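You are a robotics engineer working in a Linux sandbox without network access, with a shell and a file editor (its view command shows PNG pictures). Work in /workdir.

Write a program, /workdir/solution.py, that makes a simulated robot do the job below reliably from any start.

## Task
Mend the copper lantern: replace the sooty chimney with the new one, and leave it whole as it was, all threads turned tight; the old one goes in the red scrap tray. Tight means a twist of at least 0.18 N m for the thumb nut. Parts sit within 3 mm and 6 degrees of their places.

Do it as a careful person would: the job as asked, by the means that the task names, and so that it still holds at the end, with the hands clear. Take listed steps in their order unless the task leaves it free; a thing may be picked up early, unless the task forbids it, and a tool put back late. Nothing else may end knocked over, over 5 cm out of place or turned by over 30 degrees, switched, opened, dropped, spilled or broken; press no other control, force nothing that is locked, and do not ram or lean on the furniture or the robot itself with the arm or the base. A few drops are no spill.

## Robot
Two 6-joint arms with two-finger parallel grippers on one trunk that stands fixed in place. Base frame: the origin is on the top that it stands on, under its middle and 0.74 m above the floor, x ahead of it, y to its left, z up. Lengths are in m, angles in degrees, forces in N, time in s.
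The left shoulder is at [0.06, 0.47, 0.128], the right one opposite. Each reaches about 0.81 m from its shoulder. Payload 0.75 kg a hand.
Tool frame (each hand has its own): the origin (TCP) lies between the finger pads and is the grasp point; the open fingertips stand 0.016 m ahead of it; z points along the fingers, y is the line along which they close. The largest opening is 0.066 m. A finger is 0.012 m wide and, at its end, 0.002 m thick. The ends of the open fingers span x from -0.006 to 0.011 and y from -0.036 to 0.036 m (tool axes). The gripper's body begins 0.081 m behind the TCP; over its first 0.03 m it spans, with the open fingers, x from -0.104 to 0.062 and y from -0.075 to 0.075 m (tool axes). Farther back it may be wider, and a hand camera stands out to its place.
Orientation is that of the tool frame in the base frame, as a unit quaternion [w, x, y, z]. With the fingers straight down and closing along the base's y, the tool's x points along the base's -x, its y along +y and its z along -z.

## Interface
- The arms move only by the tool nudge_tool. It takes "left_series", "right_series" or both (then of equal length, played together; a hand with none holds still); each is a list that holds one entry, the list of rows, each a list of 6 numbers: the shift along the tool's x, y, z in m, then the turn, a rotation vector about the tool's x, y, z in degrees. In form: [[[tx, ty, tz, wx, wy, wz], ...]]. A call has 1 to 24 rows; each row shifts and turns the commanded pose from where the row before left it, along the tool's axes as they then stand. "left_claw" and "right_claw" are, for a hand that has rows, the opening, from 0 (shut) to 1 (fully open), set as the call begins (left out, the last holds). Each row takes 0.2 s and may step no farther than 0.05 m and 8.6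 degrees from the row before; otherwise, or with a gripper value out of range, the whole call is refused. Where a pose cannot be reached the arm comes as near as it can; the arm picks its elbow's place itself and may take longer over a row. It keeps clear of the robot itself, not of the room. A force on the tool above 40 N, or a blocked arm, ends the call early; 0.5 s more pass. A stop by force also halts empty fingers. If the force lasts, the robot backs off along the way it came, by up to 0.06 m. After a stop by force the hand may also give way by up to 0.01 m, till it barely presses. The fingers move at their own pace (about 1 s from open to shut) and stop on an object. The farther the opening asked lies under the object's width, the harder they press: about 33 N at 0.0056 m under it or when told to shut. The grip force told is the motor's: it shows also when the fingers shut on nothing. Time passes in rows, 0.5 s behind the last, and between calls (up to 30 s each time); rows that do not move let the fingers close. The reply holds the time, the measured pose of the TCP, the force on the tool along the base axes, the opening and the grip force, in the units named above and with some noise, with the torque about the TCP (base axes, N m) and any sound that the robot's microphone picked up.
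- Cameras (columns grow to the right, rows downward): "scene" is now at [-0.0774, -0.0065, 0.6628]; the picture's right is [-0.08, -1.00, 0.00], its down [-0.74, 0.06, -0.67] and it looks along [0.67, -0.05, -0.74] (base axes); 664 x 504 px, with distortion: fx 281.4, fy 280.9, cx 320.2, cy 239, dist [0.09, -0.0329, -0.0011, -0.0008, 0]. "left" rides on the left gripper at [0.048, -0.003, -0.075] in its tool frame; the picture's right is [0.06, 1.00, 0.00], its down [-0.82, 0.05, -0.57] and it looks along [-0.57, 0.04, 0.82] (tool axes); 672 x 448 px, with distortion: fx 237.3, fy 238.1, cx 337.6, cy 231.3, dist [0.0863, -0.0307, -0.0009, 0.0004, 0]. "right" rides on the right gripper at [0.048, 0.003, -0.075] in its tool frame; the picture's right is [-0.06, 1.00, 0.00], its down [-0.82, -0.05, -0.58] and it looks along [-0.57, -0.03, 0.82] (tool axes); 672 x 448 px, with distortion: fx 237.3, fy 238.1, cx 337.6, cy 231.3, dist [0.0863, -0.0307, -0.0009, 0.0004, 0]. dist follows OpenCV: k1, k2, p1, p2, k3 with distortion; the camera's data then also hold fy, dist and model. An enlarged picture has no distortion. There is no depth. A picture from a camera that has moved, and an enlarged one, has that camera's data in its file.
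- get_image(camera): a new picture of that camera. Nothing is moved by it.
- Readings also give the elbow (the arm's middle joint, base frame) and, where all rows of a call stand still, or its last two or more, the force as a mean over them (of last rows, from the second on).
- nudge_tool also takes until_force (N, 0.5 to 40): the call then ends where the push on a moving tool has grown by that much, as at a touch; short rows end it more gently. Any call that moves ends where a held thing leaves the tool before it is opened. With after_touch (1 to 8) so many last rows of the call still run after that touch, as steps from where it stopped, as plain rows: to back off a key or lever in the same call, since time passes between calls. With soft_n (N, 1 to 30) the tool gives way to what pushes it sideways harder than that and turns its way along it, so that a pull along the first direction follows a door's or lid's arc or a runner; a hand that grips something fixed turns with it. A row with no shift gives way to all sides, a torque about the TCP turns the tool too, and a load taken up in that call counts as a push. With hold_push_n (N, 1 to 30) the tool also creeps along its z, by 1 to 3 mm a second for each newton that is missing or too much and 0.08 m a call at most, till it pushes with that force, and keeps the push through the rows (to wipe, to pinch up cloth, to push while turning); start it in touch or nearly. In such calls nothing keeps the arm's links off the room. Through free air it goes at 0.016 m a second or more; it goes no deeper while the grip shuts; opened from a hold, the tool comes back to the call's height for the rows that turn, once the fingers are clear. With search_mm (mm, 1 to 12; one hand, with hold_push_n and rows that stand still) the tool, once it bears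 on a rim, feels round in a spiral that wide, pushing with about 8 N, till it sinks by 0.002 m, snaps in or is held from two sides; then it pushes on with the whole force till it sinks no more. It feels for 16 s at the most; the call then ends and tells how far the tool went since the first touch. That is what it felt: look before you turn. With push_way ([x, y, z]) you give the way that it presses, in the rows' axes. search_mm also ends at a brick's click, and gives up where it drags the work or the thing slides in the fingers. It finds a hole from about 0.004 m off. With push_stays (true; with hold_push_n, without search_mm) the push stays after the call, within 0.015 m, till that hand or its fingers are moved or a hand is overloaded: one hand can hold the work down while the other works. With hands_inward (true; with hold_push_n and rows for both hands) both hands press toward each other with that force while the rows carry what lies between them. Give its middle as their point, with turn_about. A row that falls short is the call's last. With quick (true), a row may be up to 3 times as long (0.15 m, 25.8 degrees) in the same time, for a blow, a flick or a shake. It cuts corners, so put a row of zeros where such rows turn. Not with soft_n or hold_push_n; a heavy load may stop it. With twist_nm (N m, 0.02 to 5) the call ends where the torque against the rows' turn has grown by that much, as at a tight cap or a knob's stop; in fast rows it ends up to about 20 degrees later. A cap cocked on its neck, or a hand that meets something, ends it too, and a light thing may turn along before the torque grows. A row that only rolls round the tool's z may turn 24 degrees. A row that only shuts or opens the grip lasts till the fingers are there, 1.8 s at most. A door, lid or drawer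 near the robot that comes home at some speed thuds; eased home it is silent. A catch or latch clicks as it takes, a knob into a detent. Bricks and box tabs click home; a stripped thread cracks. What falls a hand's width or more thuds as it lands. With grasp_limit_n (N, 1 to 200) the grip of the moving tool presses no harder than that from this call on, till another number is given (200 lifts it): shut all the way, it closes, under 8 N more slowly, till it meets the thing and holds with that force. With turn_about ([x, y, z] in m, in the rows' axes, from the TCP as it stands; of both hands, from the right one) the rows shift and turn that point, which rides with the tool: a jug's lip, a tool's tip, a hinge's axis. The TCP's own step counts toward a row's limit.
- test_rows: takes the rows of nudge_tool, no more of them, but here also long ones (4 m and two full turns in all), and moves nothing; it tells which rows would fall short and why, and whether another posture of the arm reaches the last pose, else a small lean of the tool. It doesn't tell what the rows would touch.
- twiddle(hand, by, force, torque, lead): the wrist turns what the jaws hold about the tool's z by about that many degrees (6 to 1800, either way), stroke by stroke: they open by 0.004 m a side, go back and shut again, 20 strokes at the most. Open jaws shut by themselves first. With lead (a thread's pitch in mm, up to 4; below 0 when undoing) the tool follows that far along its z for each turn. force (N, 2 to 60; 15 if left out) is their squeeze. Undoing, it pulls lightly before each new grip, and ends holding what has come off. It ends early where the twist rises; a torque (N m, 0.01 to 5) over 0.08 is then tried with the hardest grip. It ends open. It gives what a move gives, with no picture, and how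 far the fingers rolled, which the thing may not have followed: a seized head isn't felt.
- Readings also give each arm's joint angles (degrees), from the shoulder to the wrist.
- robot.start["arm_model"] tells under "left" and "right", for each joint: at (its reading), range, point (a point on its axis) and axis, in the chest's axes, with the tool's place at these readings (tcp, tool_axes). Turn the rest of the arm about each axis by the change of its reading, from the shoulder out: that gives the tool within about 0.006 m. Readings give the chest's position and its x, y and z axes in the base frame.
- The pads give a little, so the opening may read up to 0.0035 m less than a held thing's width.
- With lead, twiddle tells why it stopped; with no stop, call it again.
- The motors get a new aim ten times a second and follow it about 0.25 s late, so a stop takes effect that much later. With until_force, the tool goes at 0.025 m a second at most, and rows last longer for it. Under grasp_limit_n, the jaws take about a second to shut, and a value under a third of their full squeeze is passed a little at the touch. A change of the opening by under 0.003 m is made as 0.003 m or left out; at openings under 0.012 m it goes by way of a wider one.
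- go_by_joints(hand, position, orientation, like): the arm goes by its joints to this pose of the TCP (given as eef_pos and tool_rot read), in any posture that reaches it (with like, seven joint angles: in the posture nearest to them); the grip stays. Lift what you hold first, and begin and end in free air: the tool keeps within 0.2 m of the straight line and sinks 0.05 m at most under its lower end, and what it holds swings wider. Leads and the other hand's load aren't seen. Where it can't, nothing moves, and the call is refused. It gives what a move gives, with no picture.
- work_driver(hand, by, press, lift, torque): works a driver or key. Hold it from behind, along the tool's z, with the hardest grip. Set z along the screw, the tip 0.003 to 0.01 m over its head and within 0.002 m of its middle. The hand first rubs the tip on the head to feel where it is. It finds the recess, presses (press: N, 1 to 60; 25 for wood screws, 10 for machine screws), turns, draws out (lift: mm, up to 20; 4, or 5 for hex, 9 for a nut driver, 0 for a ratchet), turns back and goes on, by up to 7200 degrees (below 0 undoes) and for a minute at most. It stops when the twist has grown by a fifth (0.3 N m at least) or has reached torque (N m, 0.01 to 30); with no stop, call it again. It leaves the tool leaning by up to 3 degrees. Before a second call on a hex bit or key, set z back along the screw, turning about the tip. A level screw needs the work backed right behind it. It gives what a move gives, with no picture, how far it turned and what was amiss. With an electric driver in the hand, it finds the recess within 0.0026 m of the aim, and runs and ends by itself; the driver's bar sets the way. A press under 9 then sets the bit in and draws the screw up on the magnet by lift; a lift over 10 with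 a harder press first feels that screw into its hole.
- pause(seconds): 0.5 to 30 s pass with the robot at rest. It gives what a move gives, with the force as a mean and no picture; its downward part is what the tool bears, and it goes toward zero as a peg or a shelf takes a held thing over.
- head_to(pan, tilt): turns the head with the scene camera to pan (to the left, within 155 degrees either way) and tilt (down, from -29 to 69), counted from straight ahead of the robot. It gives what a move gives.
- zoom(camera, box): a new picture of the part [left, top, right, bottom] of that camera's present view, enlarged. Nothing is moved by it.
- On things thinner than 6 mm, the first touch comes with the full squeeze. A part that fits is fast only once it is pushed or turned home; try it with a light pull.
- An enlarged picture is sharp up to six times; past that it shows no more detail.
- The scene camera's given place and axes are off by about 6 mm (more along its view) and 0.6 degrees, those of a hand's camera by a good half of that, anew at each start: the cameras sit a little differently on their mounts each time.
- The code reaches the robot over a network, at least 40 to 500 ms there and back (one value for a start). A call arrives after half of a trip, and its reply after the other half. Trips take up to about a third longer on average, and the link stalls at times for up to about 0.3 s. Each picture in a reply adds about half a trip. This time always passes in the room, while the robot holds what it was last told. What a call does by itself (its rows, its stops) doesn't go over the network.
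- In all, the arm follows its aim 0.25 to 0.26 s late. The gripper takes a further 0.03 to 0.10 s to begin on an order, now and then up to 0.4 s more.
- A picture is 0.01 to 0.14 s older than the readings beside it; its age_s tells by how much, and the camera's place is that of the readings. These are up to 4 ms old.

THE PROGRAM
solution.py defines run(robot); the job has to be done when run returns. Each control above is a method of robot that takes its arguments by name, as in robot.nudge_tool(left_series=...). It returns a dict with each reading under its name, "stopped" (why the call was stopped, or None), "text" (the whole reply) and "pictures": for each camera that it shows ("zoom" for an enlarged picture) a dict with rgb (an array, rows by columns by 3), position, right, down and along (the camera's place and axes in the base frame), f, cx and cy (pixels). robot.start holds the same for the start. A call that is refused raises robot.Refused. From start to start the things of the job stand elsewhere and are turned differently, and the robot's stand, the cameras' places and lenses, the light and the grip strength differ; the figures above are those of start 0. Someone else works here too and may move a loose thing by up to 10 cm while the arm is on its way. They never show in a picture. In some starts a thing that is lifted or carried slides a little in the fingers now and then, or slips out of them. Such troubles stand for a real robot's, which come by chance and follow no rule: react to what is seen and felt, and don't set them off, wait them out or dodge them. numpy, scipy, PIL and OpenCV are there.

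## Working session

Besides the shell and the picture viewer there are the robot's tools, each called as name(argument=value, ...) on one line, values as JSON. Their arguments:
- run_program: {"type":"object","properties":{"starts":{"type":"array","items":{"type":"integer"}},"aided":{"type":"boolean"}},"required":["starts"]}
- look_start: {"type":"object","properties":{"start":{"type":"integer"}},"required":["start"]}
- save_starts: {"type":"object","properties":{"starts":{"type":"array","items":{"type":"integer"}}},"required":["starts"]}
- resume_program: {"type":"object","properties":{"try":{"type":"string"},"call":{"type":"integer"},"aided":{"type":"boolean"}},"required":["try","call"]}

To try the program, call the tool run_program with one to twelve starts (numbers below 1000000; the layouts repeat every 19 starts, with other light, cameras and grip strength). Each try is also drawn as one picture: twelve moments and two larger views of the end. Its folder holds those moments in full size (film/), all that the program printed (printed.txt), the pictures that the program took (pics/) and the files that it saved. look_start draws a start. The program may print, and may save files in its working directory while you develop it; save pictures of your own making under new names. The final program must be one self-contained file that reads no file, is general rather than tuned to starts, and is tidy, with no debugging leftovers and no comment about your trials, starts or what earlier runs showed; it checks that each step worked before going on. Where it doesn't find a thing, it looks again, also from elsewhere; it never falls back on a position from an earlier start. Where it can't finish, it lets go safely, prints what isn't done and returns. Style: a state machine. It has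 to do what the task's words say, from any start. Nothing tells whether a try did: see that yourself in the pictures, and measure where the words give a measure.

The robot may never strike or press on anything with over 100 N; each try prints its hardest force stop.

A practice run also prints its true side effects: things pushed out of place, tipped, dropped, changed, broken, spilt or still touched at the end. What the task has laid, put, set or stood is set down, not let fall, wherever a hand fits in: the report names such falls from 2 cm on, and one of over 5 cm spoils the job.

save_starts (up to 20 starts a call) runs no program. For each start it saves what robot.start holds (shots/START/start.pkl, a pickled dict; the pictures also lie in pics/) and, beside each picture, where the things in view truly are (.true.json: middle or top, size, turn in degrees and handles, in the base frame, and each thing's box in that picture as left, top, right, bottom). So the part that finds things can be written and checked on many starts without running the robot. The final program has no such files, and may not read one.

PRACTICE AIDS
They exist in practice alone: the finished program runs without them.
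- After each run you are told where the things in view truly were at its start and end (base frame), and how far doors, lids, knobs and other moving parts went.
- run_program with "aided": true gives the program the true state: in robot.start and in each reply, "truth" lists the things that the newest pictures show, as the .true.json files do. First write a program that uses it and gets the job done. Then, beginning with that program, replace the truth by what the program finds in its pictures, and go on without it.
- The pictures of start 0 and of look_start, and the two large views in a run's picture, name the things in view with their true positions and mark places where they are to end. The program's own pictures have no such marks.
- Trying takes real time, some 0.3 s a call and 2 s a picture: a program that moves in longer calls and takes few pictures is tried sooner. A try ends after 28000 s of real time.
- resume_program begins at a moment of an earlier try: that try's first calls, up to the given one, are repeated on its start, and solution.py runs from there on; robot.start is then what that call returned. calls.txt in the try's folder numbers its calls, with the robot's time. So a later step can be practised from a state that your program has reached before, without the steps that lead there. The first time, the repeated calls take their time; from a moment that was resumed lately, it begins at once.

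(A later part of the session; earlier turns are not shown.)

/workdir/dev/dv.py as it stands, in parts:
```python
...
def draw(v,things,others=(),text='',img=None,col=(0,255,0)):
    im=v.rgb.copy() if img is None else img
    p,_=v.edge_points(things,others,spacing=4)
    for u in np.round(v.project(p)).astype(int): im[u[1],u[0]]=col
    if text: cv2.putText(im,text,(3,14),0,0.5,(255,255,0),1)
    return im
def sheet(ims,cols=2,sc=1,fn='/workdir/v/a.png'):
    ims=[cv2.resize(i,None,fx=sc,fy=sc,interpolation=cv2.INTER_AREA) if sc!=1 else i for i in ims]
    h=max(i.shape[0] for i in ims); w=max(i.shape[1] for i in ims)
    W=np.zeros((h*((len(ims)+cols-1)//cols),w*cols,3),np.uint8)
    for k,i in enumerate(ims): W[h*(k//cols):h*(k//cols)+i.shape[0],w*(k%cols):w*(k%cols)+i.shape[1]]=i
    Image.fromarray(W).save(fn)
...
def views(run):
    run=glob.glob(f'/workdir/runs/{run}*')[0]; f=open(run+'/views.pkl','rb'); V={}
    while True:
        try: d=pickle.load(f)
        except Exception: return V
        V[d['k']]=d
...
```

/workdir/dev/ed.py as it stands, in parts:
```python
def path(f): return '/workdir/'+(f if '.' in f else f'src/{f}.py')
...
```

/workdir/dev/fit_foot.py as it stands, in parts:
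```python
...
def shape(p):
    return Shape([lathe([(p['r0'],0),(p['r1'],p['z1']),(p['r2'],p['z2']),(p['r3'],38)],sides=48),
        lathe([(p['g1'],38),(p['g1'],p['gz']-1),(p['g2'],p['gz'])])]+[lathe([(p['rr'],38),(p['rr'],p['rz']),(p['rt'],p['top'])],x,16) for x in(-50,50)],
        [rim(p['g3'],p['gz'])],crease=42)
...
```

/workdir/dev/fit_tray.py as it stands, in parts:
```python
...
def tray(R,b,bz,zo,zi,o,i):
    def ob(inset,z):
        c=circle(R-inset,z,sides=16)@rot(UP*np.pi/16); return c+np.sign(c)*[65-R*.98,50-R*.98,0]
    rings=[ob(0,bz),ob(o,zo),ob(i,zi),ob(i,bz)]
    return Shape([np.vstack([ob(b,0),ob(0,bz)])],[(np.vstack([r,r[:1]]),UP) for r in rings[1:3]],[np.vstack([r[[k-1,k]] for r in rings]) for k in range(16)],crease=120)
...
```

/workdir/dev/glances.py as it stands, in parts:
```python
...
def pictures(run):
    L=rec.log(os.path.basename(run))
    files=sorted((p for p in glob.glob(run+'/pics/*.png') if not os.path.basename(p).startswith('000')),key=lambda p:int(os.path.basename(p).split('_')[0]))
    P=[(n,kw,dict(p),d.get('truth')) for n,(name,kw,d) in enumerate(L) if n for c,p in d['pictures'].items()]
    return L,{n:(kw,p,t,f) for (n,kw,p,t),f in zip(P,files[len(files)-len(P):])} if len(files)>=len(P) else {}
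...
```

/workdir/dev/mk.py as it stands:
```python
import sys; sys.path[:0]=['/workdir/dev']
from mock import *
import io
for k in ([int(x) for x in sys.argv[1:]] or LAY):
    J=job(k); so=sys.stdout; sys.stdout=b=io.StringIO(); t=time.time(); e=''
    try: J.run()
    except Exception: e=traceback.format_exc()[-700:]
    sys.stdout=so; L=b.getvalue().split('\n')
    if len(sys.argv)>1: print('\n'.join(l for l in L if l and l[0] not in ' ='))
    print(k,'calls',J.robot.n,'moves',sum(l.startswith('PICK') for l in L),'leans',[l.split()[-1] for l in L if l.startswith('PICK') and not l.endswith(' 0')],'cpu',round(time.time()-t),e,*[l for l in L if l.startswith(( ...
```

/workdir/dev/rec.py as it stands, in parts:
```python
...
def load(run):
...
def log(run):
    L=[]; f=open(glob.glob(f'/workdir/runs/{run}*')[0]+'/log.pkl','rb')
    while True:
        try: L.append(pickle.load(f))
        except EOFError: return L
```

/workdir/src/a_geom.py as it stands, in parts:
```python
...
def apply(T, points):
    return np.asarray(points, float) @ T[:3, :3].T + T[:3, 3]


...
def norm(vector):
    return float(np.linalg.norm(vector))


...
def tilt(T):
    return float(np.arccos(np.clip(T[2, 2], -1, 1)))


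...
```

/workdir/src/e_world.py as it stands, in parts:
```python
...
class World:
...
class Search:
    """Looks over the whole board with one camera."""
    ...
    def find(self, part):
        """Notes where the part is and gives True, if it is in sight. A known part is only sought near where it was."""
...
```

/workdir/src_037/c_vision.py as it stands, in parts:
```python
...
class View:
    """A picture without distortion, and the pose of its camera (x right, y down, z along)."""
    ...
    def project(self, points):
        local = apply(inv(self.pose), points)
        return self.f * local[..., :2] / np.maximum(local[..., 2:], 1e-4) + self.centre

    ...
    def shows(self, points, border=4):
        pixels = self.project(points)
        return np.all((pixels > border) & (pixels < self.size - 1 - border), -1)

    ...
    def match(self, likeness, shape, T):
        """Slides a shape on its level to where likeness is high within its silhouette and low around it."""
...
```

```bash
cd /workdir && nproc && (timeout 560 python dev/mk.py 0 8 4 3 6 11 13 15 17 18 2>&1 | tail -30); rm -f *.st
```

```text
2
PICK cowl [255. -71. 132.] yaw 1 lean 0
PLACE cowl [ 414. -145.   10.] None yaw 0
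PICK globe [255. -71.  48.] yaw 1 lean 0
PLACE globe [  25. -202.   10.] None yaw 0
PICK sooty chimney [255. -71.  48.] yaw 11 lean 0
PLACE sooty chimney [ 287. -273.   10.] None yaw 0
PICK new chimney [390.  66.  10.] yaw 12 lean 25
PLACE new chimney [ 119. -253.   10.] None yaw 70
PICK new chimney [ 119. -253.   10.] yaw 0 lean 0
PLACE new chimney [ 0.  0. 38.] lantern yaw 11
PICK sooty chimney [ 287. -273.   10.] yaw 0 lean 25
PLACE sooty chimney [-23. -10.   4.] scrap tray yaw -3
PICK globe [  25. -202.   10.] yaw 0 lean 0
PLACE globe [ 0.  0. 38.] lantern yaw 1
PICK cowl [ 414. -145.   10.] yaw 0 lean 0
PLACE cowl [  0.   0. 122.] lantern yaw 1
PICK yoke [ 213. -262.   10.] yaw 0 lean 0
PLACE yoke [  0.   0. 162.] lantern yaw -19
SHAKE
SHAKE
PICK thumb nut [ 120. -169.   10.] yaw 0 lean 0
PLACE thumb nut [-50.   0. 167.] lantern yaw -21
RUN_DOWN -50
PICK thumb nut [ 340. -220.   10.] yaw 0 lean 0
PLACE thumb nut [ 50.   0. 167.] lantern yaw 153
RUN_DOWN 50
TIGHTEN -50
TIGHTEN 50
TIGHTEN -50
The lantern is mended.
```

```bash
cd /workdir && cat dev/mk.py dev/mk_risk.py | head -90; cat dev/h.py | head -150
```

```text
import sys; sys.path[:0]=['/workdir/dev']
from mock import *
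import io
for k in ([int(x) for x in sys.argv[1:]] or LAY):
    J=job(k); so=sys.stdout; sys.stdout=b=io.StringIO(); t=time.time(); e=''
    try: J.run()
    except Exception: e=traceback.format_exc()[-700:]
    sys.stdout=so; L=b.getvalue().split('\n')
    if len(sys.argv)>1: print('\n'.join(l for l in L if l and l[0] not in ' ='))
    print(k,'calls',J.robot.n,'moves',sum(l.startswith('PICK') for l in L),'leans',[l.split()[-1] for l in L if l.startswith('PICK') and not l.endswith(' 0')],'cpu',round(time.time()-t),e,*[l for l in L if l.startswith(('Trouble','Not'))])
import sys,os; sys.path[:0]=['/workdir/dev']
if os.environ.get('SRC'):
    sys.path.insert(0,'/workdir/'+os.environ['SRC']); import g_job
from mock import *
import io,mock
T=[]
def send(A,aims,opening=None,**o):
    if A.held:
        P=np.array([(A.chain.forward(j+USUAL_SAG)@A.held.local)[:3,3] for j in [A.aim]+list(aims)])
        pts=np.vstack([apply(U,s.points) for s,U in A.world.shapes([A.held])]); r=np.linalg.norm(A.held.shape.points[:,:2],axis=1).mean()
        Q=(P[1:]+P[:-1])/2; over=cKDTree(pts[:,:2]).query(Q[:,:2])[0]<r+.008
        if traceback.extract_stack()[-3].name=='sweep': T.append((A.held.name,P,over,A.world.shapes([A.held])))
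    mock.send(A,aims,opening,**o)
Arm.send=send; ims=[]
for k in [int(x) for x in sys.argv[1:]]:
    T.clear(); J=job(k); so=sys.stdout; sys.stdout=b=io.StringIO(); t=time.process_time(); e=''
    try: J.run()
    except Exception: e=traceback.format_exc()[-700:]
    sys.stdout=so; L=b.getvalue().split('\n'); tot=ov=hi=0; top=0
    im=np.full((420,420,3),255,np.uint8); px=lambda P:np.c_[260-P[...,1]*600+0*P[...,0],390-P[...,0]*600].round().astype(np.int32)-[110,0]
    cv2.polylines(im,[cv2.convexHull(px(apply(J.world.board,BOARD.points)))],True,(150,150,150))
    for n,P,over,things in T:
        d=np.linalg.norm(np.diff(P,axis=0),axis=1); tot+=d.sum(); ov+=d[over].sum(); hi+=(d*(P[1:,2]-.01)).sum(); top=max(top,P[:,2].max())
        for s,U in things: cv2.polylines(im,[cv2.convexHull(px(apply(U,s.points)))],True,(0,0,0))
        for a,c,z in zip(px(P),px(P[1:]),P[1:,2]): cv2.line(im,tuple(map(int,a)),tuple(map(int,c)),(min(255,int(z*1200)),max(0,200-int(z*1200)),255*int(z>.24)),1)
    ims.append(im); tr=[float(l.split()[1]) for l in L if l.startswith('    travel')]
    print(k,'calls',J.robot.n,'moves',sum(l.startswith('PICK') for l in L),'legs',len(T),f'way {tot:.2f} over {ov:.2f} height {hi:.3f} top {top:.2f}','leans',[l.split()[-1] for l in L if l.startswith('PICK') and not l.endswith(' 0')],'cpu',round(time.process_time()-t),'travel max',max(tr),e,*[l for l in L if l.startswith(('Trouble','Not')) or ': ' in l])
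Image.fromarray(np.hstack(ims)).save(f"/workdir/v/risk{os.environ.get('SRC','')}{sys.argv[1]}.png")
"""Dev harness: traces hands, saves overlays, checkpoints."""
import sys,pickle,time,traceback; sys.path[:0]=['/workdir/src','/workdir/dev']
from g_job import *
import c_vision
from rec import Rec
from PIL import Image
np.set_printoptions(suppress=True,linewidth=200,precision=1)
LIMIT=float(open('/workdir/dev/limit').read())
S=dict(k=0,fits=[],views=None,robot=None)
def f6(g): return np.r_[g[:3]/MM,g[3:]/DEG].round(1)
def wrapm(cls,name,after=None,before=None):
    f=getattr(cls,name)
    def g(self,*a,**k):
        if before: before(self,*a,**k)
        r=None
        try: r=f(self,*a,**k); return r
        finally:
            if after: after(self,r,*a,**k)
    setattr(cls,name,g)
def sent(A,r,aims,opening=None,**o):
    assert A.reply['time']<S.setdefault('t0',A.reply['time'])+LIMIT,'time limit'
    R=A.reply; who=[f.name for f in traceback.extract_stack() if f.name not in('g','sent','follow','inch')][-2:]
    ex=[l for l in R['text'].split('\n') if not l.startswith(('left_','right_','time','chest','head','right joints','left joints'))]
    print(f"  #{S['robot'].n} {R['time']} {A.name[0]} {'/'.join(who)} {len(aims)}",(A.tool[:3,3]/MM).round(1),'lag',((A.joints-A.aim)/DEG).round(1),'F',A.force,'Tz',A.torque[2],'w',round(A.width/MM,1),*ex)
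def fitted(v,r,things,others,frame,spread,search=0,*a,**k):
    if r is not None: S['fits'].append((v,v.pose.copy(),things,others,frame,spread,search,r))
def flush(tag):
    F=S['fits']; S['fits']=[]
    if not F: return
    v=F[-1][0]; im=v.rgb.copy(); keep=v.pose; best={}
    for f in F:
        key=tuple(id(t[0]) for t in f[2])
        if f[0] is v and (key not in best or f[-1][1]>best[key][-1][1]): best[key]=f
    rec=[]
    for (_,P,things,others,frame,spread,search,(M,sh)),col in zip(best.values(),[(0,255,0),(0,255,255),(255,0,255)]*3):
        v.pose=P; p,_=v.edge_points([(s,M@T) for s,T in things],others,spacing=5)
        for u in np.round(v.project(p)).astype(int): im[u[1],u[0]]=col
        tag+=f' {sh:.2f}'; print('      fit',S['k'],len(p),round(sh,2),f6(gap(frame,M@frame)))
        nm=lambda L:[(NAMES.get(id(s)),T) for s,T in L]
        rec.append(dict(pose=P,things=nm(things),others=nm(others),frame=frame,spread=spread,search=search,M=M,share=sh))
    v.pose=keep
    cv2.putText(im,f"{S['k']} {tag}",(3,14),0,0.5,(255,255,0),1)
    Image.fromarray(im).save(f"o{S['k']:03d}.jpg",quality=92,subsampling=0)
    pickle.dump(dict(k=S['k'],tag=tag,call=S['robot'].n,png=cv2.imencode('.png',v.rgb)[1],f=v.f,centre=v.centre,fits=rec),S['views']); S['views'].flush()
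    S['k']+=1
def looked(A,r,part,*a,**k):
    flush(part.name); t=getattr(S['robot'],'last',{}).get('truth')
    if t:
        p=A.held or part; L=[x for x in (t['things'] if isinstance(t,dict) else t) if 'centre' in x]; c=apply(p.pose,p.shape.middle)
        M=sorted([x for x in L if p.name in x['name'] and 'leaf' not in x['name']],key=lambda x:norm(c-x['centre']))[:1]+[x for x in L if x['name']=='lantern foot' and p is not A.world.foot]
        print('      true',*[f"{(np.array(x['centre'])/MM).round().astype(int)} t{x.get('tilt')}" for x in M])
    print('    look',part.name,(part.pose[:3,3]/MM).round(1),round(bearing(part.pose[:3,0])/DEG,1),'dq',(A.chain.offsets[1:]/DEG).round(1),
      *(['held',(A.held.local[:3,3]/MM).round(1),(A.held.local[:2,2]/DEG).round(1),'to seat',f6(gap(A.held.seat,inv(A.world.foot.pose)@A.held.pose))[:3]] if A.held else []),*(['local',f6(gap(part.seat,part.local))[:3],round(tilt(part.local)/DEG,1)] if part.base is A.world.foot else []))
import b_shapes
NAMES={id(v):k for k,v in vars(b_shapes).items() if isinstance(v,Shape)}
for k in(-1,1): NAMES[id(FINGERS[k])]=f'FINGERS[{k}]'; NAMES[id(FINGER_EDGES[k])]=f'FINGER_EDGES[{k}]'
wrapm(Arm,'send',sent); wrapm(View,'fit',fitted); wrapm(Hand,'look',looked)
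wrapm(Hand,'calibrate',lambda A,r:(flush('calib'),print('calib',f6(gap(A.given,A.mount)))))
def t0(*a,**k): S['t']=time.process_time()
wrapm(Hand,'travel',lambda A,r,*a,**k:print('    travel',round(time.process_time()-S['t'],1),'s'),t0)
wrapm(Hand,'pick',None,lambda A,p,y,l:print('PICK',p.name,(p.pose[:3,3]/MM).round(),'yaw',round(wrap(bearing((p.pose@p.grasp(y,0))[:3,0])+np.pi-A.outward(p.pose))/DEG),'lean',round(l/DEG)))
wrapm(Hand,'place',None,lambda A,g,y,b=None:print('PLACE',A.held.name,(g[:3,3]/MM).round(),b and b.name,'yaw',round(wrap(bearing(((b.pose@g) if b else g)[:3,0])+y-A.outward((b.pose@g) if b else g))/DEG)))
for n in('pull','push'): wrapm(Hand,n,None,lambda A,g:print('SLIDE',(A.world.foot.pose[:3,3]/MM).round(),'to',(g[:3,3]/MM).round()))
for n in('unscrew','run_down','tighten'):
    if hasattr(Hand,n): wrapm(Hand,n,None,lambda A,p,*a,n=n:print(n.upper(),round(p.seat[0,3]/MM)))
def truths(p):
    t=S['robot'].last.get('truth'); t=t['things'] if isinstance(t,dict) else t or []
    return [f"{(np.array(x['centre'])/MM).round().astype(int)} t{x.get('tilt')}" for x in t if 'centre' in x and p.name in x['name'] and 'leaf' not in x['name']]
wrapm(Search,'find',lambda s,r,p:(flush('find '+p.name),print('FIND','hand' if isinstance(s.camera,Hand) else 'head',f"o{S['k']-1}",p.name,r,*([(apply(p.pose,p.shape.middle)/MM).round().astype(int),f't{tilt(p.pose)/DEG:.0f}'] if r else []),'true',*truths(p))))
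wrapm(Hand,'gather',lambda A,r,p:print('GATHER',p.name,'lean',round(np.arccos(-A.tool[2,2])/DEG),'w',A.width))
wrapm(Hand,'let_go',None,lambda A,l,b:l is None and print('UNLOADED',A.held.name,(A.held.pose[:3,3]/MM).round(),'tilt',round(tilt(A.held.pose)/DEG)))
wrapm(Camera,'picture',None,lambda *a:flush('-'))
class P(pickle.Pickler):
    def persistent_id(s,o):
        if o is S['robot']: return 'robot'
        if isinstance(o,Shape): return NAMES[id(o)]
class U(pickle.Unpickler):
    def persistent_load(s,n): return S['robot'] if n=='robot' else eval(n)
View.__getstate__=lambda v:{k:x for k,x in vars(v).items() if k not in('rgb','tones')}
def keep(obj):
    n=S['robot'].n; P(open(f'{n}.st','wb')).dump(obj); print('KEEP',n)
def begin(robot,state=None):
    S['robot']=robot=Rec(robot); sys.stdout=open('dbg.txt','w',buffering=1); S['views']=open('views.pkl','wb'); S['k']=0; S.pop('t0',0); S['rec']=0
    if not state: return robot,None
    robot.n=int(state.split('/')[1])
    return robot,U(open(f'/workdir/runs/{state}.st','rb')).load()
def from_truth(W,robot):
    T={t['name']:t for t in (robot.start['truth']['things'] if isinstance(robot.start['truth'],dict) else robot.start['truth'])}
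    for p,n in ((W.foot,'brass yoke'),(W.new,'new chimney'),(W.tray,'scrap')): p.put(upright([*T[n].get('centre',T[n].get('top'))[:2],.01],T[n]['yaw']*DEG))
def snap(R,part,tag='snap'):
    g=R.world.group(part)
    v=R.picture(np.vstack([apply(p.pose,p.shape.points) for p in g]),10*MM)
    v.fit([(p.shape,p.pose) for p in g],R.world.shapes(g)+R.fingers(R.tool,R.width),pose(apply(part.pose,part.shape.middle)),[6*MM]*3+[1*DEG]*3,10*MM); flush(tag+' '+part.name)

def entered(J):
    flush('-')
    if S['robot'] is not None and S.get('views'): keep(J)
wrapm(Job,'decide',lambda J,r:print('=====',r and r.name,J.hand.reply['time'],'cpu',round(time.process_time())),entered)
for n in('survey','recover','give_up'): wrapm(Job,n,None,lambda J,n=n:print('=====',n,J.hand.reply['time']))
def counted(J):
    S['rec']=S.get('rec',0)+1; assert S['rec']<S.get('most',10),'too many troubles'
wrapm(Job,'recover',None,counted)
wrapm(Job,'gauge_yoke',lambda J,r:(flush('gauge'),print('GAUGE',f6(gap(J.world.yoke.seat,J.world.yoke.local)),[(x['centre'][2],x['tilt']) for x in (lambda t:t['things'] if isinstance(t,dict) else t or [])(S['robot'].last.get('truth')) if 'yoke' in x['name']])))
wrapm(Hand,'shake_down',None,lambda *a:print('SHAKE'))
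wrapm(Search,'misses',lambda s,r,p:r and print('MISSES',p.name))
wrapm(Hand,'turn_nut',lambda A,r,n,a,firm=False:r is not None and print('    twist',round(a/DEG),round(r,3),'h',round(A.above_seat(n)/MM,2)))
def resume(robot):
    import glob
    t=robot.start['time']
    if t<1: robot,_=begin(robot); return robot,Job(robot)
    C=[]
    for f in sorted(glob.glob('/workdir/runs/*/*.st'),reverse=True):
        try: r=U(open(f,'rb')).load().hand.reply
        except Exception: continue
        C.append((max(abs(r['time']-t)-8,0)+300*norm(np.subtract(r['right_eef_pos'],robot.start['right_eef_pos'])),f[14:-3]))
    m,name=min(C,key=lambda c:round(c[0],2)); print('resumed',name,round(m,2))
    robot,J=begin(robot,name)
    for p,q in zip(J.world.parts,World().parts): vars(p).update({k:v for k,v in vars(q).items() if k not in('base','local','doubted','fallen','yaw')})
    for k,v in dict(ready=True,regrip=False,drags={},tightened=[],troubles=Counter()).items(): vars(J).setdefault(k,v)
    vars(J.hand).setdefault('free_twists',[])
    return robot,J
```

```bash
cd /workdir && (timeout 1500 python dev/mk.py > /tmp/mk_all.txt 2>&1 &); cat > dev/finds.py <<'EOF'
"""Every Search.find of some runs: the wide picture, the close ones, and the truth."""
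import sys,re; sys.path[:0]=['/workdir/src','/workdir/dev']
from glances import *
def cases(pat):
    for run in sorted(glob.glob('/workdir/runs/'+pat)):
        for l in open(run+'/dbg.txt'):
            m=re.match(r'FIND (hand|head) o(\d+) (.*?) (True|False|None) (.*)true(.*)',l)
            if m:
                T=[(np.array(a.split(),float),float(t)) for a,t in re.findall(r'\[([^\]]*)\] t([\d.]+)',m[6])]
                F=[(np.array(a.split(),float),float(t)) for a,t in re.findall(r'\[([^\]]*)\] t([\d.]+)',m[5])]
                yield os.path.basename(run),m[1],int(m[2]),m[3],F[0] if F else None,T
if __name__=='__main__':
    C=Counter()
    for run,cam,k,name,F,T in cases(sys.argv[1]):
        if name in('lantern','scrap tray'): continue
        if F is None: C[name,cam,'none',tuple(sorted(int(t//15*15) for _,t in T))]+=1; continue
        d,t=min([(norm((F[0]-c)[:2]),t) for c,t in T],default=(999,0))
        C[name,cam,int(F[1]),int(round(t/5)*5) if d<30 else 'absent']+=1
    for k in sorted(C,key=str): print(*k,'x',C[k])
EOF
python dev/finds.py '037*'; python - <<'EOF'
import sys; sys.path[:0]=['/workdir/src','/workdir/dev']
import rec
L=rec.log('037_start12'); t=[d['truth'] for _,_,d in L if d.get('truth')][5]
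for x in (t['things'] if isinstance(t,dict) else t)[:4]: print(x)
EOF
```

```text
cowl hand none (0,) x 20
cowl hand none (105,) x 19
cowl hand 0 0 x 1
cowl hand 110 absent x 1
cowl head none (105,) x 7
cowl head 0 0 x 62
cowl head 170 10 x 10
globe hand none (60,) x 15
globe hand none (90,) x 15
globe hand 0 0 x 1
globe head none (60,) x 5
globe head none (90,) x 5
globe head 0 0 x 47
globe head 90 absent x 3
globe head 90 55 x 3
new chimney hand none (0,) x 16
new chimney hand none (45,) x 2
new chimney hand 0 0 x 17
new chimney hand 0 180 x 3
new chimney hand 90 55 x 2
new chimney hand 90 60 x 6
new chimney hand 90 90 x 20
new chimney hand 90 95 x 2
new chimney head none (0,) x 5
new chimney head 0 0 x 70
new chimney head 0 180 x 3
new chimney head 67 0 x 9
new chimney head 90 55 x 2
new chimney head 90 60 x 5
new chimney head 90 90 x 10
new chimney head 90 95 x 1
sooty chimney hand none (60,) x 6
sooty chimney hand none (90,) x 15
sooty chimney hand 0 0 x 2
sooty chimney hand 0 180 x 3
sooty chimney hand 67 absent x 4
sooty chimney hand 90 90 x 7
sooty chimney head none (60,) x 6
sooty chimney head 0 0 x 30
sooty chimney head 0 180 x 10
sooty chimney head 90 0 x 1
sooty chimney head 90 90 x 14
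thumb nut hand none (0, 0) x 16
thumb nut hand none (0, 90) x 41
thumb nut hand 0 0 x 15
thumb nut hand 0 180 x 13
thumb nut hand 180 180 x 4
thumb nut hand 38 absent x 3
thumb nut hand 90 absent x 7
thumb nut hand 90 90 x 3
thumb nut head none (0, 0) x 10
thumb nut head none (0, 180) x 8
thumb nut head none (0, 90) x 17
thumb nut head 0 0 x 147
thumb nut head 0 10 x 5
thumb nut head 0 180 x 24
thumb nut head 180 180 x 11
thumb nut head 38 180 x 2
thumb nut head 90 90 x 2
yoke hand 0 0 x 11
yoke head 0 0 x 45
yoke head 105 absent x 1
yoke head 105 0 x 37
{'name': 'new chimney', 'centre': [0.418, 0.097, 0.046], 'size': [0.032, 0.03, 0.072], 'yaw': -168.0, 'tilt': 0, 'foot_top_z': [0.01, 0.082]}
{'name': 'ribbed amber globe', 'centre': [0.325, 0.0, 0.093], 'size': [0.058, 0.058, 0.09], 'yaw': 45.0, 'tilt': 0, 'foot_top_z': [0.048, 0.138]}
{'name': 'copper cowl', 'centre': [0.325, 0.0, 0.152], 'size': [0.059, 0.059, 0.04], 'yaw': 45.0, 'tilt': 0, 'foot_top_z': [0.132, 0.172]}
{'name': 'brass yoke', 'centre': [0.325, 0.0, 0.189], 'size': [0.124, 0.02, 0.035], 'yaw': 45.0, 'tilt': 0, 'foot_top_z': [0.172, 0.207]}
```

```bash
cd /workdir && cat /tmp/mk_all.txt; cat > dev/mkset.py <<'EOF'
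"""Collects the finds of some runs as offline cases."""
from finds import *
import dv
out=[]; cache={}
for run,cam,k,name,F,T in cases(sys.argv[1]):
    if name in('lantern','scrap tray') or not T: continue
    if run not in cache:
        R='/workdir/runs/'+run; cache={run:(dv.views(run),*pictures(R),sorted(int(os.path.basename(f)[:-3]) for f in glob.glob(R+'/*.st')))}; seen=[]
    V,L,P,ST=cache[run]; d=V.get(k)
    if d is None or not d['tag'].startswith('find '+name): continue
    n=d['call']; zs=[m for m in sorted(P) if m<=n and 'box' in P[m][0]]
    wide=[m for m in zs if P[m][0]['box'][2]-P[m][0]['box'][0]>330 and P[m][0]['camera']==P[zs[-1]][0]['camera']][-1]
    pose_=d['fits'][-1]['pose']
    key=(cam,name,str([((c/4).round(),t) for c,t in T]),str((pose_[:3,3]*30).round()),F and tuple((F[0][:2]/30).round()))
    if key in seen: continue
    seen.append(key)
    J=U(open(f'/workdir/runs/{run}/{max([s for s in ST if s<=n] or ST[:1])}.st','rb')).load()
    close=[]
    for m in sorted(P):
        if m>wide:
            if m!=(close or [wide])[-1]+1: break
            close.append(m)
    pic=lambda m:(P[m][1],P[m][3])
    out.append(dict(run=run,cam=cam,k=k,name=name,F=F,T=T,pose=pose_,wide=pic(wide),close=[pic(m) for m in close],others=d['fits'][-1]['others'],board=J.world.board,tray=J.world.tray.local))
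pickle.dump(out,open(sys.argv[2],'wb')); print(len(out),Counter((c['name'],c['cam']) for c in out))
EOF
cd dev && time python mkset.py '037*' /workdir/v/set37.pkl
```

```text
Traceback (most recent call last):
  File "/workdir/dev/mkset.py", line 12, in <module>
    wide=[m for m in zs if P[m][0]['box'][2]-P[m][0]['box'][0]>330 and P[m][0]['camera']==P[zs[-1]][0]['camera']][-1]
         ~~~~~~~~~~~~~~~~~~~~~~~~~~~~~~~~~~~~~~~~~~~~~~~~~~~~~~~~~~~~~~~~~~~~~~~~~~~~~~~~~~~~~~~~~~~~~~~~~~~~~~~~^^^^
IndexError: list index out of range

real	0m1.416s
user	0m0.864s
sys	0m0.476s
```

```bash
cd /workdir/dev && python - <<'EOF'
from finds import *
L,P=pictures('/workdir/runs/037_start10')
print(len(L),len(P),len(glob.glob('/workdir/runs/037_start10/pics/*.png')),sum(len(d['pictures']) for _,_,d in L[1:]))
for m in sorted(P)[:24]: print(m,P[m][0],os.path.basename(P[m][3]))
EOF
ls /workdir/runs/037_start10/pics | head -30; for r in /workdir/runs/037*; do ls $r/pics/*.png | wc -l; done
```

```text
314 122 125 122
4 {'camera': 'scene'} 005_scene.png
6 {'camera': 'right', 'box': [174, 155, 505, 339]} 007_zoom.png
8 {'camera': 'scene', 'box': [194, 149, 554, 491]} 009_zoom.png
9 {'camera': 'scene', 'box': [291, 198, 411, 314]} 010_zoom.png
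10 {'camera': 'scene', 'box': [255, 162, 375, 242]} 011_zoom.png
11 {'camera': 'scene', 'box': [216, 174, 336, 254]} 013_zoom.png
14 {'camera': 'right', 'box': [252, 0, 485, 291]} 017_zoom.png
15 {'camera': 'right', 'box': [271, 0, 408, 253]} 018_zoom.png
19 {'camera': 'right', 'box': [70, 0, 602, 320]} 023_zoom.png
20 {'camera': 'right', 'box': [290, 226, 410, 306]} 024_zoom.png
21 {'camera': 'scene', 'box': [197, 146, 554, 481]} 025_zoom.png
24 {'camera': 'right', 'box': [264, 0, 586, 232]} 029_zoom.png
26 {'camera': 'right', 'box': [270, 0, 581, 228]} 031_zoom.png
28 {'camera': 'right', 'box': [280, 126, 400, 234]} 034_zoom.png
36 {'camera': 'right', 'box': [281, 142, 407, 260]} 044_zoom.png
42 {'camera': 'right', 'box': [281, 131, 407, 250]} 051_zoom.png
50 {'camera': 'right', 'box': [280, 135, 406, 254]} 061_zoom.png
59 {'camera': 'right', 'box': [281, 131, 407, 251]} 072_zoom.png
64 {'camera': 'right', 'box': [286, 124, 413, 245]} 079_zoom.png
73 {'camera': 'right', 'box': [284, 129, 410, 248]} 090_zoom.png
79 {'camera': 'right', 'box': [279, 132, 406, 252]} 097_zoom.png
84 {'camera': 'right', 'box': [277, 130, 404, 251]} 104_zoom.png
91 {'camera': 'right', 'box': [271, 0, 536, 214]} 112_zoom.png
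93 {'camera': 'right', 'box': [259, 0, 602, 231]} 114_zoom.png
000_left.json
000_left.png
000_right.json
000_right.png
000_scene.json
000_scene.png
005_scene.json
005_scene.png
007_zoom.json
007_zoom.png
009_zoom.json
009_zoom.png
010_zoom.json
010_zoom.png
011_zoom.json
011_zoom.png
013_zoom.json
013_zoom.png
017_zoom.json
017_zoom.png
018_zoom.json
018_zoom.png
023_zoom.json
023_zoom.png
024_zoom.json
024_zoom.png
025_zoom.json
025_zoom.png
029_zoom.json
029_zoom.png
125
510
212
157
80
259
310
474
171
92
181
181
```

```bash
cd /workdir/dev && python - <<'EOF'
s=open('mkset.py').read()
s=s.replace("""    wide=[m for m in zs if P[m][0]['box'][2]-P[m][0]['box'][0]>330 and P[m][0]['camera']==P[zs[-1]][0]['camera']][-1]
""","""    wide=[m for m in zs if P[m][0]['box'][2]-P[m][0]['box'][0]>(240 if cam=='head' else 400) and P[m][0]['camera']==P[zs[-1]][0]['camera']][-1:]
    if not wide or n-wide[0]>30 or abs(json.load(open(P[wide[0]][3][:-3]+'json'))['f']-P[wide[0]][1]['f'])>.2: print('skip',run,k); continue
    wide=wide[0]
""")
open('mkset.py','w').write(s)
EOF
time python mkset.py '037*' /workdir/v/set37.pkl | tail -5; cat /tmp/mk_all.txt
```

```text
skip 037_start12 85
skip 037_start18 126
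skip 037_start18 127
skip 037_start20 219
248 Counter({('thumb nut', 'head'): 52, ('new chimney', 'head'): 45, ('new chimney', 'hand'): 35, ('thumb nut', 'hand'): 33, ('sooty chimney', 'head'): 21, ('globe', 'head'): 13, ('yoke', 'head'): 12, ('cowl', 'head'): 11, ('sooty chimney', 'hand'): 11, ('cowl', 'hand'): 8, ('yoke', 'hand'): 6, ('globe', 'hand'): 1})
real	0m2.210s
user	0m1.481s
sys	0m0.625s
```

```bash
cd /workdir/dev && cat > evs.py <<'EOF'
"""Replays Search.find on the offline cases. args: set [filter words] ; env V=1 draws the wrong ones, A=1 lists all."""
from finds import *
import dv,time
def view(pf,T):
    p=dict(pf[0]); p['rgb']=np.array(Image.open(pf[1]).convert('RGB')); v=View(p); v.pose=T; return v
class Cam:
    def __init__(s,c): s.c=c; s.wide=None
    def picture(s,points,margin):
        c=s.c
        if s.wide is None: s.wide=s.last=view(c['wide'],c['pose']); return s.wide
        for pf in c['close']:
            v=view(pf,c['pose'])
            if v.shows(points,25).all(): s.last=v; return v
        w=s.wide; px=w.project(np.vstack([points+margin*e for e in np.vstack([np.eye(3),-np.eye(3)])]))
        k=min(2.8,*(w.size/np.ptp(px,axis=0))); o=(px.min(0)+px.max(0))/2*k-w.size/2
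        p=dict(c['wide'][0],rgb=cv2.warpAffine(w.rgb,np.array([[k,0,-o[0]],[0,k,-o[1]]]),tuple(w.size),flags=cv2.INTER_CUBIC),f=w.f*k,cx=w.centre[0]*k-o[0],cy=w.centre[1]*k-o[1])
        s.last=v=View(p); v.pose=c['pose']; return v
def setup(c):
    W=World(); W.board=c['board']; W.tray.put(c['tray'])
    part=next(p for p in W.parts if p.name==c['name']); part.put(None)
    others=[(eval(n),T) for n,T in c['others']]; W.shapes=lambda without=():others
    cam=Cam(c); return W,part,cam,Search(W,cam),others
def fold(name,t): return min(t,180-t) if 'chimney' in name or name=='globe' else t
if __name__=='__main__':
    C=Counter(); ims=[]
    for i,c in enumerate(pickle.load(open(f'/workdir/v/{sys.argv[1]}.pkl','rb'))):
        tag=f"#{i}# {c['run'][2:].replace('_start','s')} o{c['k']} {c['cam']} {c['name']}"
        if not all(any(w in tag for w in ws.split(',')) for ws in sys.argv[2:]): continue
        W,part,cam,S,others=setup(c); t0=time.process_time(); r=S.find(part); dt=time.process_time()-t0
        if r:
            m=apply(part.pose,part.shape.middle)/MM; d,t,z=min((norm((m-p)[:2]),t,p[2]) for p,t in c['T']); f=tilt(part.pose)/DEG
            res='absent' if d>35 else 'ok' if abs(fold(c['name'],f)-fold(c['name'],t))<(9 if c['cam']=='hand' else 20) and part.fallen==(fold(c['name'],t)>5) else 'wrong'
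            txt=f"got {f:.0f} true {t:.0f} d {d:.0f} dz {m[2]-z:.0f}"
        else: res,txt='none',str([(p.astype(int).tolist(),int(t)) for p,t in c['T']])+(' (was found)' if c['F'] else '')
        C[c['name'],c['cam'],res]+=1; C['~cpu','max','']=max(C['~cpu','max',''],round(dt,1))
        if res!='ok' or os.environ.get('A'):
            if not os.environ.get('Q'): print(tag,res,txt,getattr(S,'note',''))
            im=dv.draw(cam.last,[(part.shape,part.pose)],others) if r else cam.last.rgb.copy()
            if r:
                px=cam.last.project(part.points); mid=(px.min(0)+px.max(0))/2; h=max(np.ptp(px,axis=0).max()*.8,50); im=cv2.getRectSubPix(im,(int(2*h),)*2,tuple(mid.round()+.5))
            im=cv2.resize(im,(250,250),interpolation=cv2.INTER_AREA if len(im)>250 else cv2.INTER_NEAREST); cv2.putText(im,f"{i} {c['cam']} {res} {txt[:16]}",(3,14),0,0.42,(255,255,0),1); ims.append(im)
    last=None
    for k in sorted(C): print(('' if k[:2]==last else '\n'+' '.join(k[:2])+':'),k[2],C[k],end=''); last=k[:2]
    print()
    if ims: dv.sheet(ims[:24],min(6,len(ims)))
EOF
time python evs.py set37 | cut -c1-150; cat /tmp/mk_all.txt
```

```text
#3# 7s10 o34 hand thumb nut absent got 90 true 0 d 212 dz -161 
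#4# 7s10 o34 hand thumb nut absent got 90 true 0 d 212 dz -161 
#5# 7s10 o34 head thumb nut absent got 90 true 0 d 207 dz -161 
#17# 7s11 o77 hand sooty chimney none [([315, -234, 25], 90)] (was found) 
#34# 7s11 o233 head globe absent got 90 true 0 d 36 dz -17 
#39# 7s11 o273 hand sooty chimney none [([333, -199, 25], 90)] 
#41# 7s11 o288 hand sooty chimney none [([338, -210, 25], 90)] (was found) 
#42# 7s11 o290 hand sooty chimney none [([338, -210, 25], 90)] 
#49# 7s11 o366 head thumb nut wrong got 38 true 180 d 4 dz 2 
#52# 7s11 o377 head thumb nut wrong got 38 true 180 d 4 dz 2 
#54# 7s11 o388 head thumb nut wrong got 38 true 180 d 4 dz 2 
#56# 7s11 o393 hand thumb nut wrong got 0 true 180 d 3 dz -0 
#71# 7s12 o103 hand cowl none [([5, -726, -716], 110)] 
#72# 7s12 o123 hand cowl absent got 110 true 110 d 574 dz 750 
#73# 7s12 o124 hand cowl none [([5, -726, -716], 110)] 
#74# 7s12 o124 head cowl none [([5, -726, -716], 110)] 
#75# 7s12 o134 hand cowl absent got 110 true 110 d 535 dz 750 
#76# 7s12 o144 hand cowl absent got 110 true 110 d 543 dz 750 
#83# 7s13 o59 head cowl wrong got 170 true 12 d 8 dz -4 
#85# 7s13 o66 hand cowl none [([83, -188, 34], 12)] 
#121# 7s18 o27 hand thumb nut wrong got 0 true 180 d 7 dz -0 
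#122# 7s18 o28 hand thumb nut wrong got 0 true 180 d 5 dz -0 
#125# 7s18 o51 hand thumb nut wrong got 0 true 180 d 5 dz -0 
#127# 7s18 o59 head yoke wrong got 105 true 0 d 6 dz -10 
#129# 7s18 o64 hand thumb nut wrong got 0 true 180 d 5 dz -0 
#134# 7s18 o86 head thumb nut wrong got 38 true 180 d 10 dz 2 
#135# 7s18 o90 hand thumb nut wrong got 0 true 180 d 3 dz -0 
#142# 7s18 o122 head thumb nut wrong got 38 true 180 d 8 dz 2 
#145# 7s18 o144 hand thumb nut wrong got 0 true 180 d 3 dz -0 
#147# 7s18 o166 head cowl wrong got 170 true 10 d 8 dz -4 
#148# 7s18 o168 head thumb nut wrong got 0 true 8 d 3 dz -0 
#149# 7s18 o168 head thumb nut wrong got 0 true 8 d 3 dz -0 
#150# 7s18 o172 hand thumb nut wrong got 0 true 180 d 5 dz -0 
#151# 7s18 o173 hand cowl none [([89, -170, 34], 10)] 
#153# 7s18 o185 hand thumb nut wrong got 0 true 180 d 5 dz -0 
#154# 7s18 o194 head thumb nut wrong got 0 true 8 d 6 dz -0 
#160# 7s20 o43 head thumb nut wrong got 0 true 180 d 10 dz -0 
#164# 7s20 o66 head yoke wrong got 105 true 0 d 21 dz -10 
#170# 7s20 o95 head new chimney wrong got 90 true 58 d 19 dz -16 
#171# 7s20 o105 hand new chimney wrong got 90 true 58 d 5 dz -16 
#172# 7s20 o106 hand new chimney wrong got 90 true 58 d 8 dz -16 
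#173# 7s20 o118 hand new chimney none [([311, 4, 42], 58)] (was found) 
#174# 7s20 o146 hand new chimney wrong got 90 true 58 d 5 dz -16 
#175# 7s20 o160 hand new chimney wrong got 90 true 58 d 5 dz -16 
#176# 7s20 o164 head new chimney wrong got 90 true 57 d 19 dz -16 
#177# 7s20 o174 hand new chimney none [([314, 2, 42], 57)] 
#178# 7s20 o175 hand new chimney wrong got 90 true 57 d 7 dz -16 
#193# 7s20 o307 head globe none [([207, 128, 29], 90)] 
#194# 7s20 o315 hand sooty chimney absent got 67 true 64 d 6339 dz 60753 
#195# 7s20 o337 hand sooty chimney none [([-4541, -4426, -60724], 64)] 
#196# 7s20 o348 hand sooty chimney absent got 67 true 64 d 6339 dz 60753 
#212# 7s6 o28 hand thumb nut none [([219, -106, 184], 0), ([1236, -629, -732], 0)] (was found) 
#213# 7s6 o28 hand thumb nut none [([219, -106, 184], 0), ([1236, -629, -732], 0)] 
#214# 7s6 o28 head thumb nut absent got 38 true 0 d 356 dz -164 
#215# 7s6 o34 hand thumb nut none [([219, -106, 184], 0), ([1236, -629, -732], 0)] (was found) 
#216# 7s6 o34 head thumb nut absent got 38 true 0 d 352 dz -164 
#217# 7s6 o34 hand thumb nut none [([219, -106, 184], 0), ([1236, -629, -732], 0)] 
#218# 7s6 o52 hand thumb nut none [([219, -106, 184], 0), ([1236, -629, -732], 0)] (was found) 
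#219# 7s7 o3 head new chimney wrong got 67 true 0 d 14 dz -7 
#221# 7s7 o24 head new chimney wrong got 67 true 0 d 14 dz -7 
#230# 7s7 o81 head globe none [([-5199, -3770, -60720], 64)] 
#237# 7s8 o63 head yoke wrong got 105 true 0 d 27 dz -10 
#241# 7s8 o82 head new chimney none [([180, -62, 46], 0)] 
#242# 7s8 o83 head globe wrong got 90 true 56 d 33 dz -20 
#244# 7s8 o85 head yoke wrong got 105 true 0 d 34 dz -10 

cowl hand: absent 3 none 4 ok 1
cowl head: none 1 ok 8 wrong 2
globe hand: ok 1
globe head: absent 1 none 2 ok 9 wrong 1
new chimney hand: none 2 ok 28 wrong 5
new chimney head: none 1 ok 40 wrong 4
sooty chimney hand: absent 2 none 5 ok 4
sooty chimney head: ok 21
thumb nut hand: absent 2 none 5 ok 17 wrong 9
thumb nut head: absent 3 ok 40 wrong 9
yoke hand: ok 6
yoke head: ok 8 wrong 4
~cpu max:  8.3
real	7m11.668s
user	7m6.743s
sys	0m0.847s
```

View /workdir/v/a.png

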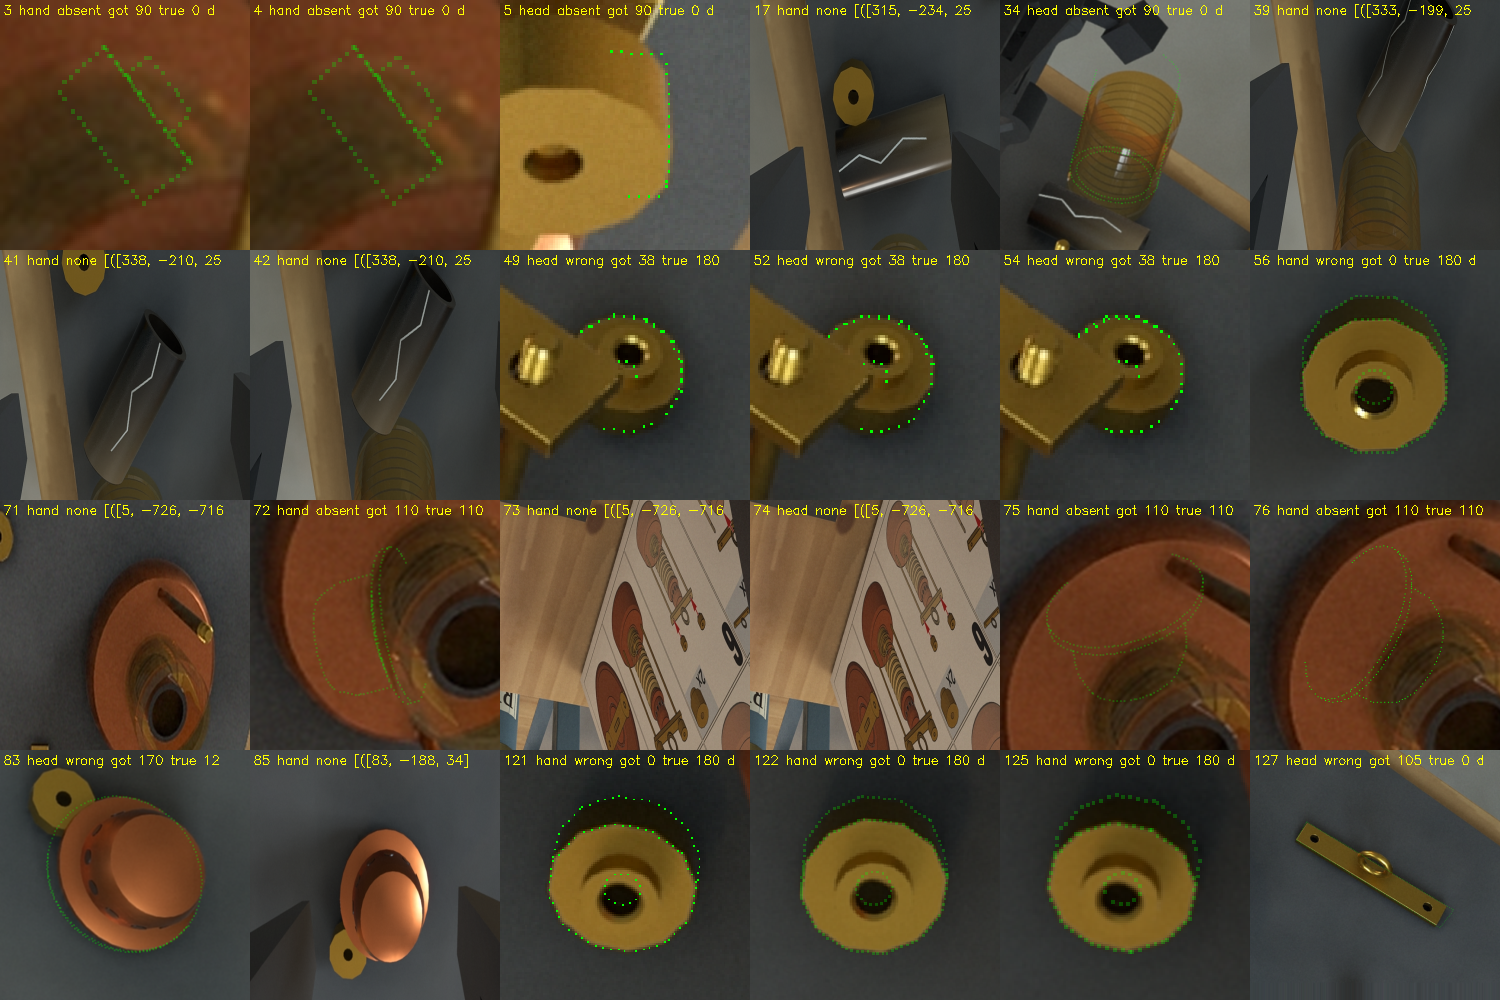

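```bash
cd /workdir; cat /tmp/mk_all.txt; pgrep -f mk.py
```

```text
0 calls 441 moves 13 leans ['25', '75', '75', '75', '75', '75'] cpu 123  Not done: the globe is not in its place; the cowl is not in its place; the yoke is not in its place; the thumb nut is not in its place; the thumb nut is not in its place; the thumb nuts are not tightened; the sooty chimney is not in the tray; the lantern is not back where it stood.
1 calls 592 moves 14 leans ['35', '25'] cpu 71 
3 calls 568 moves 13 leans ['20'] cpu 66 
4 calls 626 moves 14 leans ['30', '55'] cpu 84 
5 calls 567 moves 13 leans ['5', '20'] cpu 67 
6 calls 592 moves 14 leans ['25', '25'] cpu 61 
7 calls 570 moves 13 leans ['5', '20'] cpu 66 
8 calls 602 moves 13 leans ['45'] cpu 77 
9 calls 566 moves 13 leans ['35'] cpu 60 
10 calls 591 moves 14 leans ['40', '25'] cpu 61 
11 calls 591 moves 14 leans ['30', '25'] cpu 65 
12 calls 626 moves 14 leans ['35', '55'] cpu 84 
13 calls 592 moves 14 leans ['25', '15'] cpu 69 
15 calls 592 moves 14 leans ['30', '25'] cpu 62 
17 calls 592 moves 14 leans ['20', '20'] cpu 66 
18 calls 568 moves 13 leans ['5', '25'] cpu 67 
```

```bash
cd /workdir; python dev/mk.py 0 | cut -c1-110 | head -60; rm -f *.st
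```

```text
SLIDE [290. -35.  10.] to [240. -70.  10.]
JUMP [ 64. -20. 135.   8.   8.  -6.] [ 65. -22. 143.   9.  -8.  -8.]
JUMP [ 50. -17. 146.   2.  -8.  -1.] [ 43. -18. 138.   1.   8.  -1.]
UNSCREW 50
PICK thumb nut [275. -35. 183.] yaw 1 lean 0
PLACE thumb nut [ 332. -226.   10.] None yaw 0
UNSCREW -50
PICK thumb nut [ 205. -105.  183.] yaw -3 lean 0
PLACE thumb nut [ 112. -176.   10.] None yaw 0
PICK yoke [240. -70. 172.] yaw -21 lean 0
PLACE yoke [ 206. -268.   10.] None yaw 0
PICK cowl [240. -70. 132.] yaw -1 lean 0
PLACE cowl [ 396. -141.   10.] None yaw 0
PICK globe [240. -70.  48.] yaw -1 lean 0
PLACE globe [ 279. -279.   10.] None yaw 0
PICK sooty chimney [240. -70.  48.] yaw 9 lean 0
PLACE sooty chimney [ 122. -249.   10.] None yaw 0
PICK new chimney [379.  52.  10.] yaw 1 lean 25
PLACE new chimney [ 312. -163.   10.] None yaw -10
PICK new chimney [ 312. -163.   10.] yaw 0 lean 0
PLACE new chimney [ 0.  0. 38.] lantern yaw 9
PICK sooty chimney [ 122. -249.   10.] yaw -70 lean 75
PLACE sooty chimney [-23.  10.   4.] scrap tray yaw 22
SCRAP: there is no clear way
JUMP [123.  13. 143. -58.  87. 159.] [123.  12. 142. -58.  87. 159.]
PLACE sooty chimney [ 122. -249.   10.] None yaw -70
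PICK sooty chimney [ 122. -249.   10.] yaw -70 lean 75
PLACE sooty chimney [-23.  10.   4.] scrap tray yaw 22
SCRAP: there is no clear way
JUMP [123.  13. 143. -58.  87. 159.] [123.  12. 142. -58.  87. 159.]
PLACE sooty chimney [ 122. -249.   10.] None yaw -70
PICK sooty chimney [ 122. -249.   10.] yaw -70 lean 75
PLACE sooty chimney [-23.  10.   4.] scrap tray yaw 22
SCRAP: there is no clear way
JUMP [123.  13. 143. -58.  87. 159.] [123.  12. 142. -58.  87. 159.]
PLACE sooty chimney [ 122. -249.   10.] None yaw -70
PICK sooty chimney [ 122. -249.   10.] yaw -70 lean 75
PLACE sooty chimney [-23.  10.   4.] scrap tray yaw 22
SCRAP: there is no clear way
JUMP [123.  13. 143. -58.  87. 159.] [123.  12. 142. -58.  87. 159.]
PLACE sooty chimney [ 122. -249.   10.] None yaw -70
PICK sooty chimney [ 122. -249.   10.] yaw -70 lean 75
PLACE sooty chimney [-23.  10.   4.] scrap tray yaw 22
SCRAP: there is no clear way
JUMP [123.  13. 143. -58.  87. 159.] [123.  12. 142. -58.  87. 159.]
PLACE sooty chimney [ 122. -249.   10.] None yaw -70
Not done: the globe is not in its place; the cowl is not in its place; the yoke is not in its place; the thumb
0 calls 441 moves 13 leans ['25', '75', '75', '75', '75', '75'] cpu 149  Not done: the globe is not in its pla
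```

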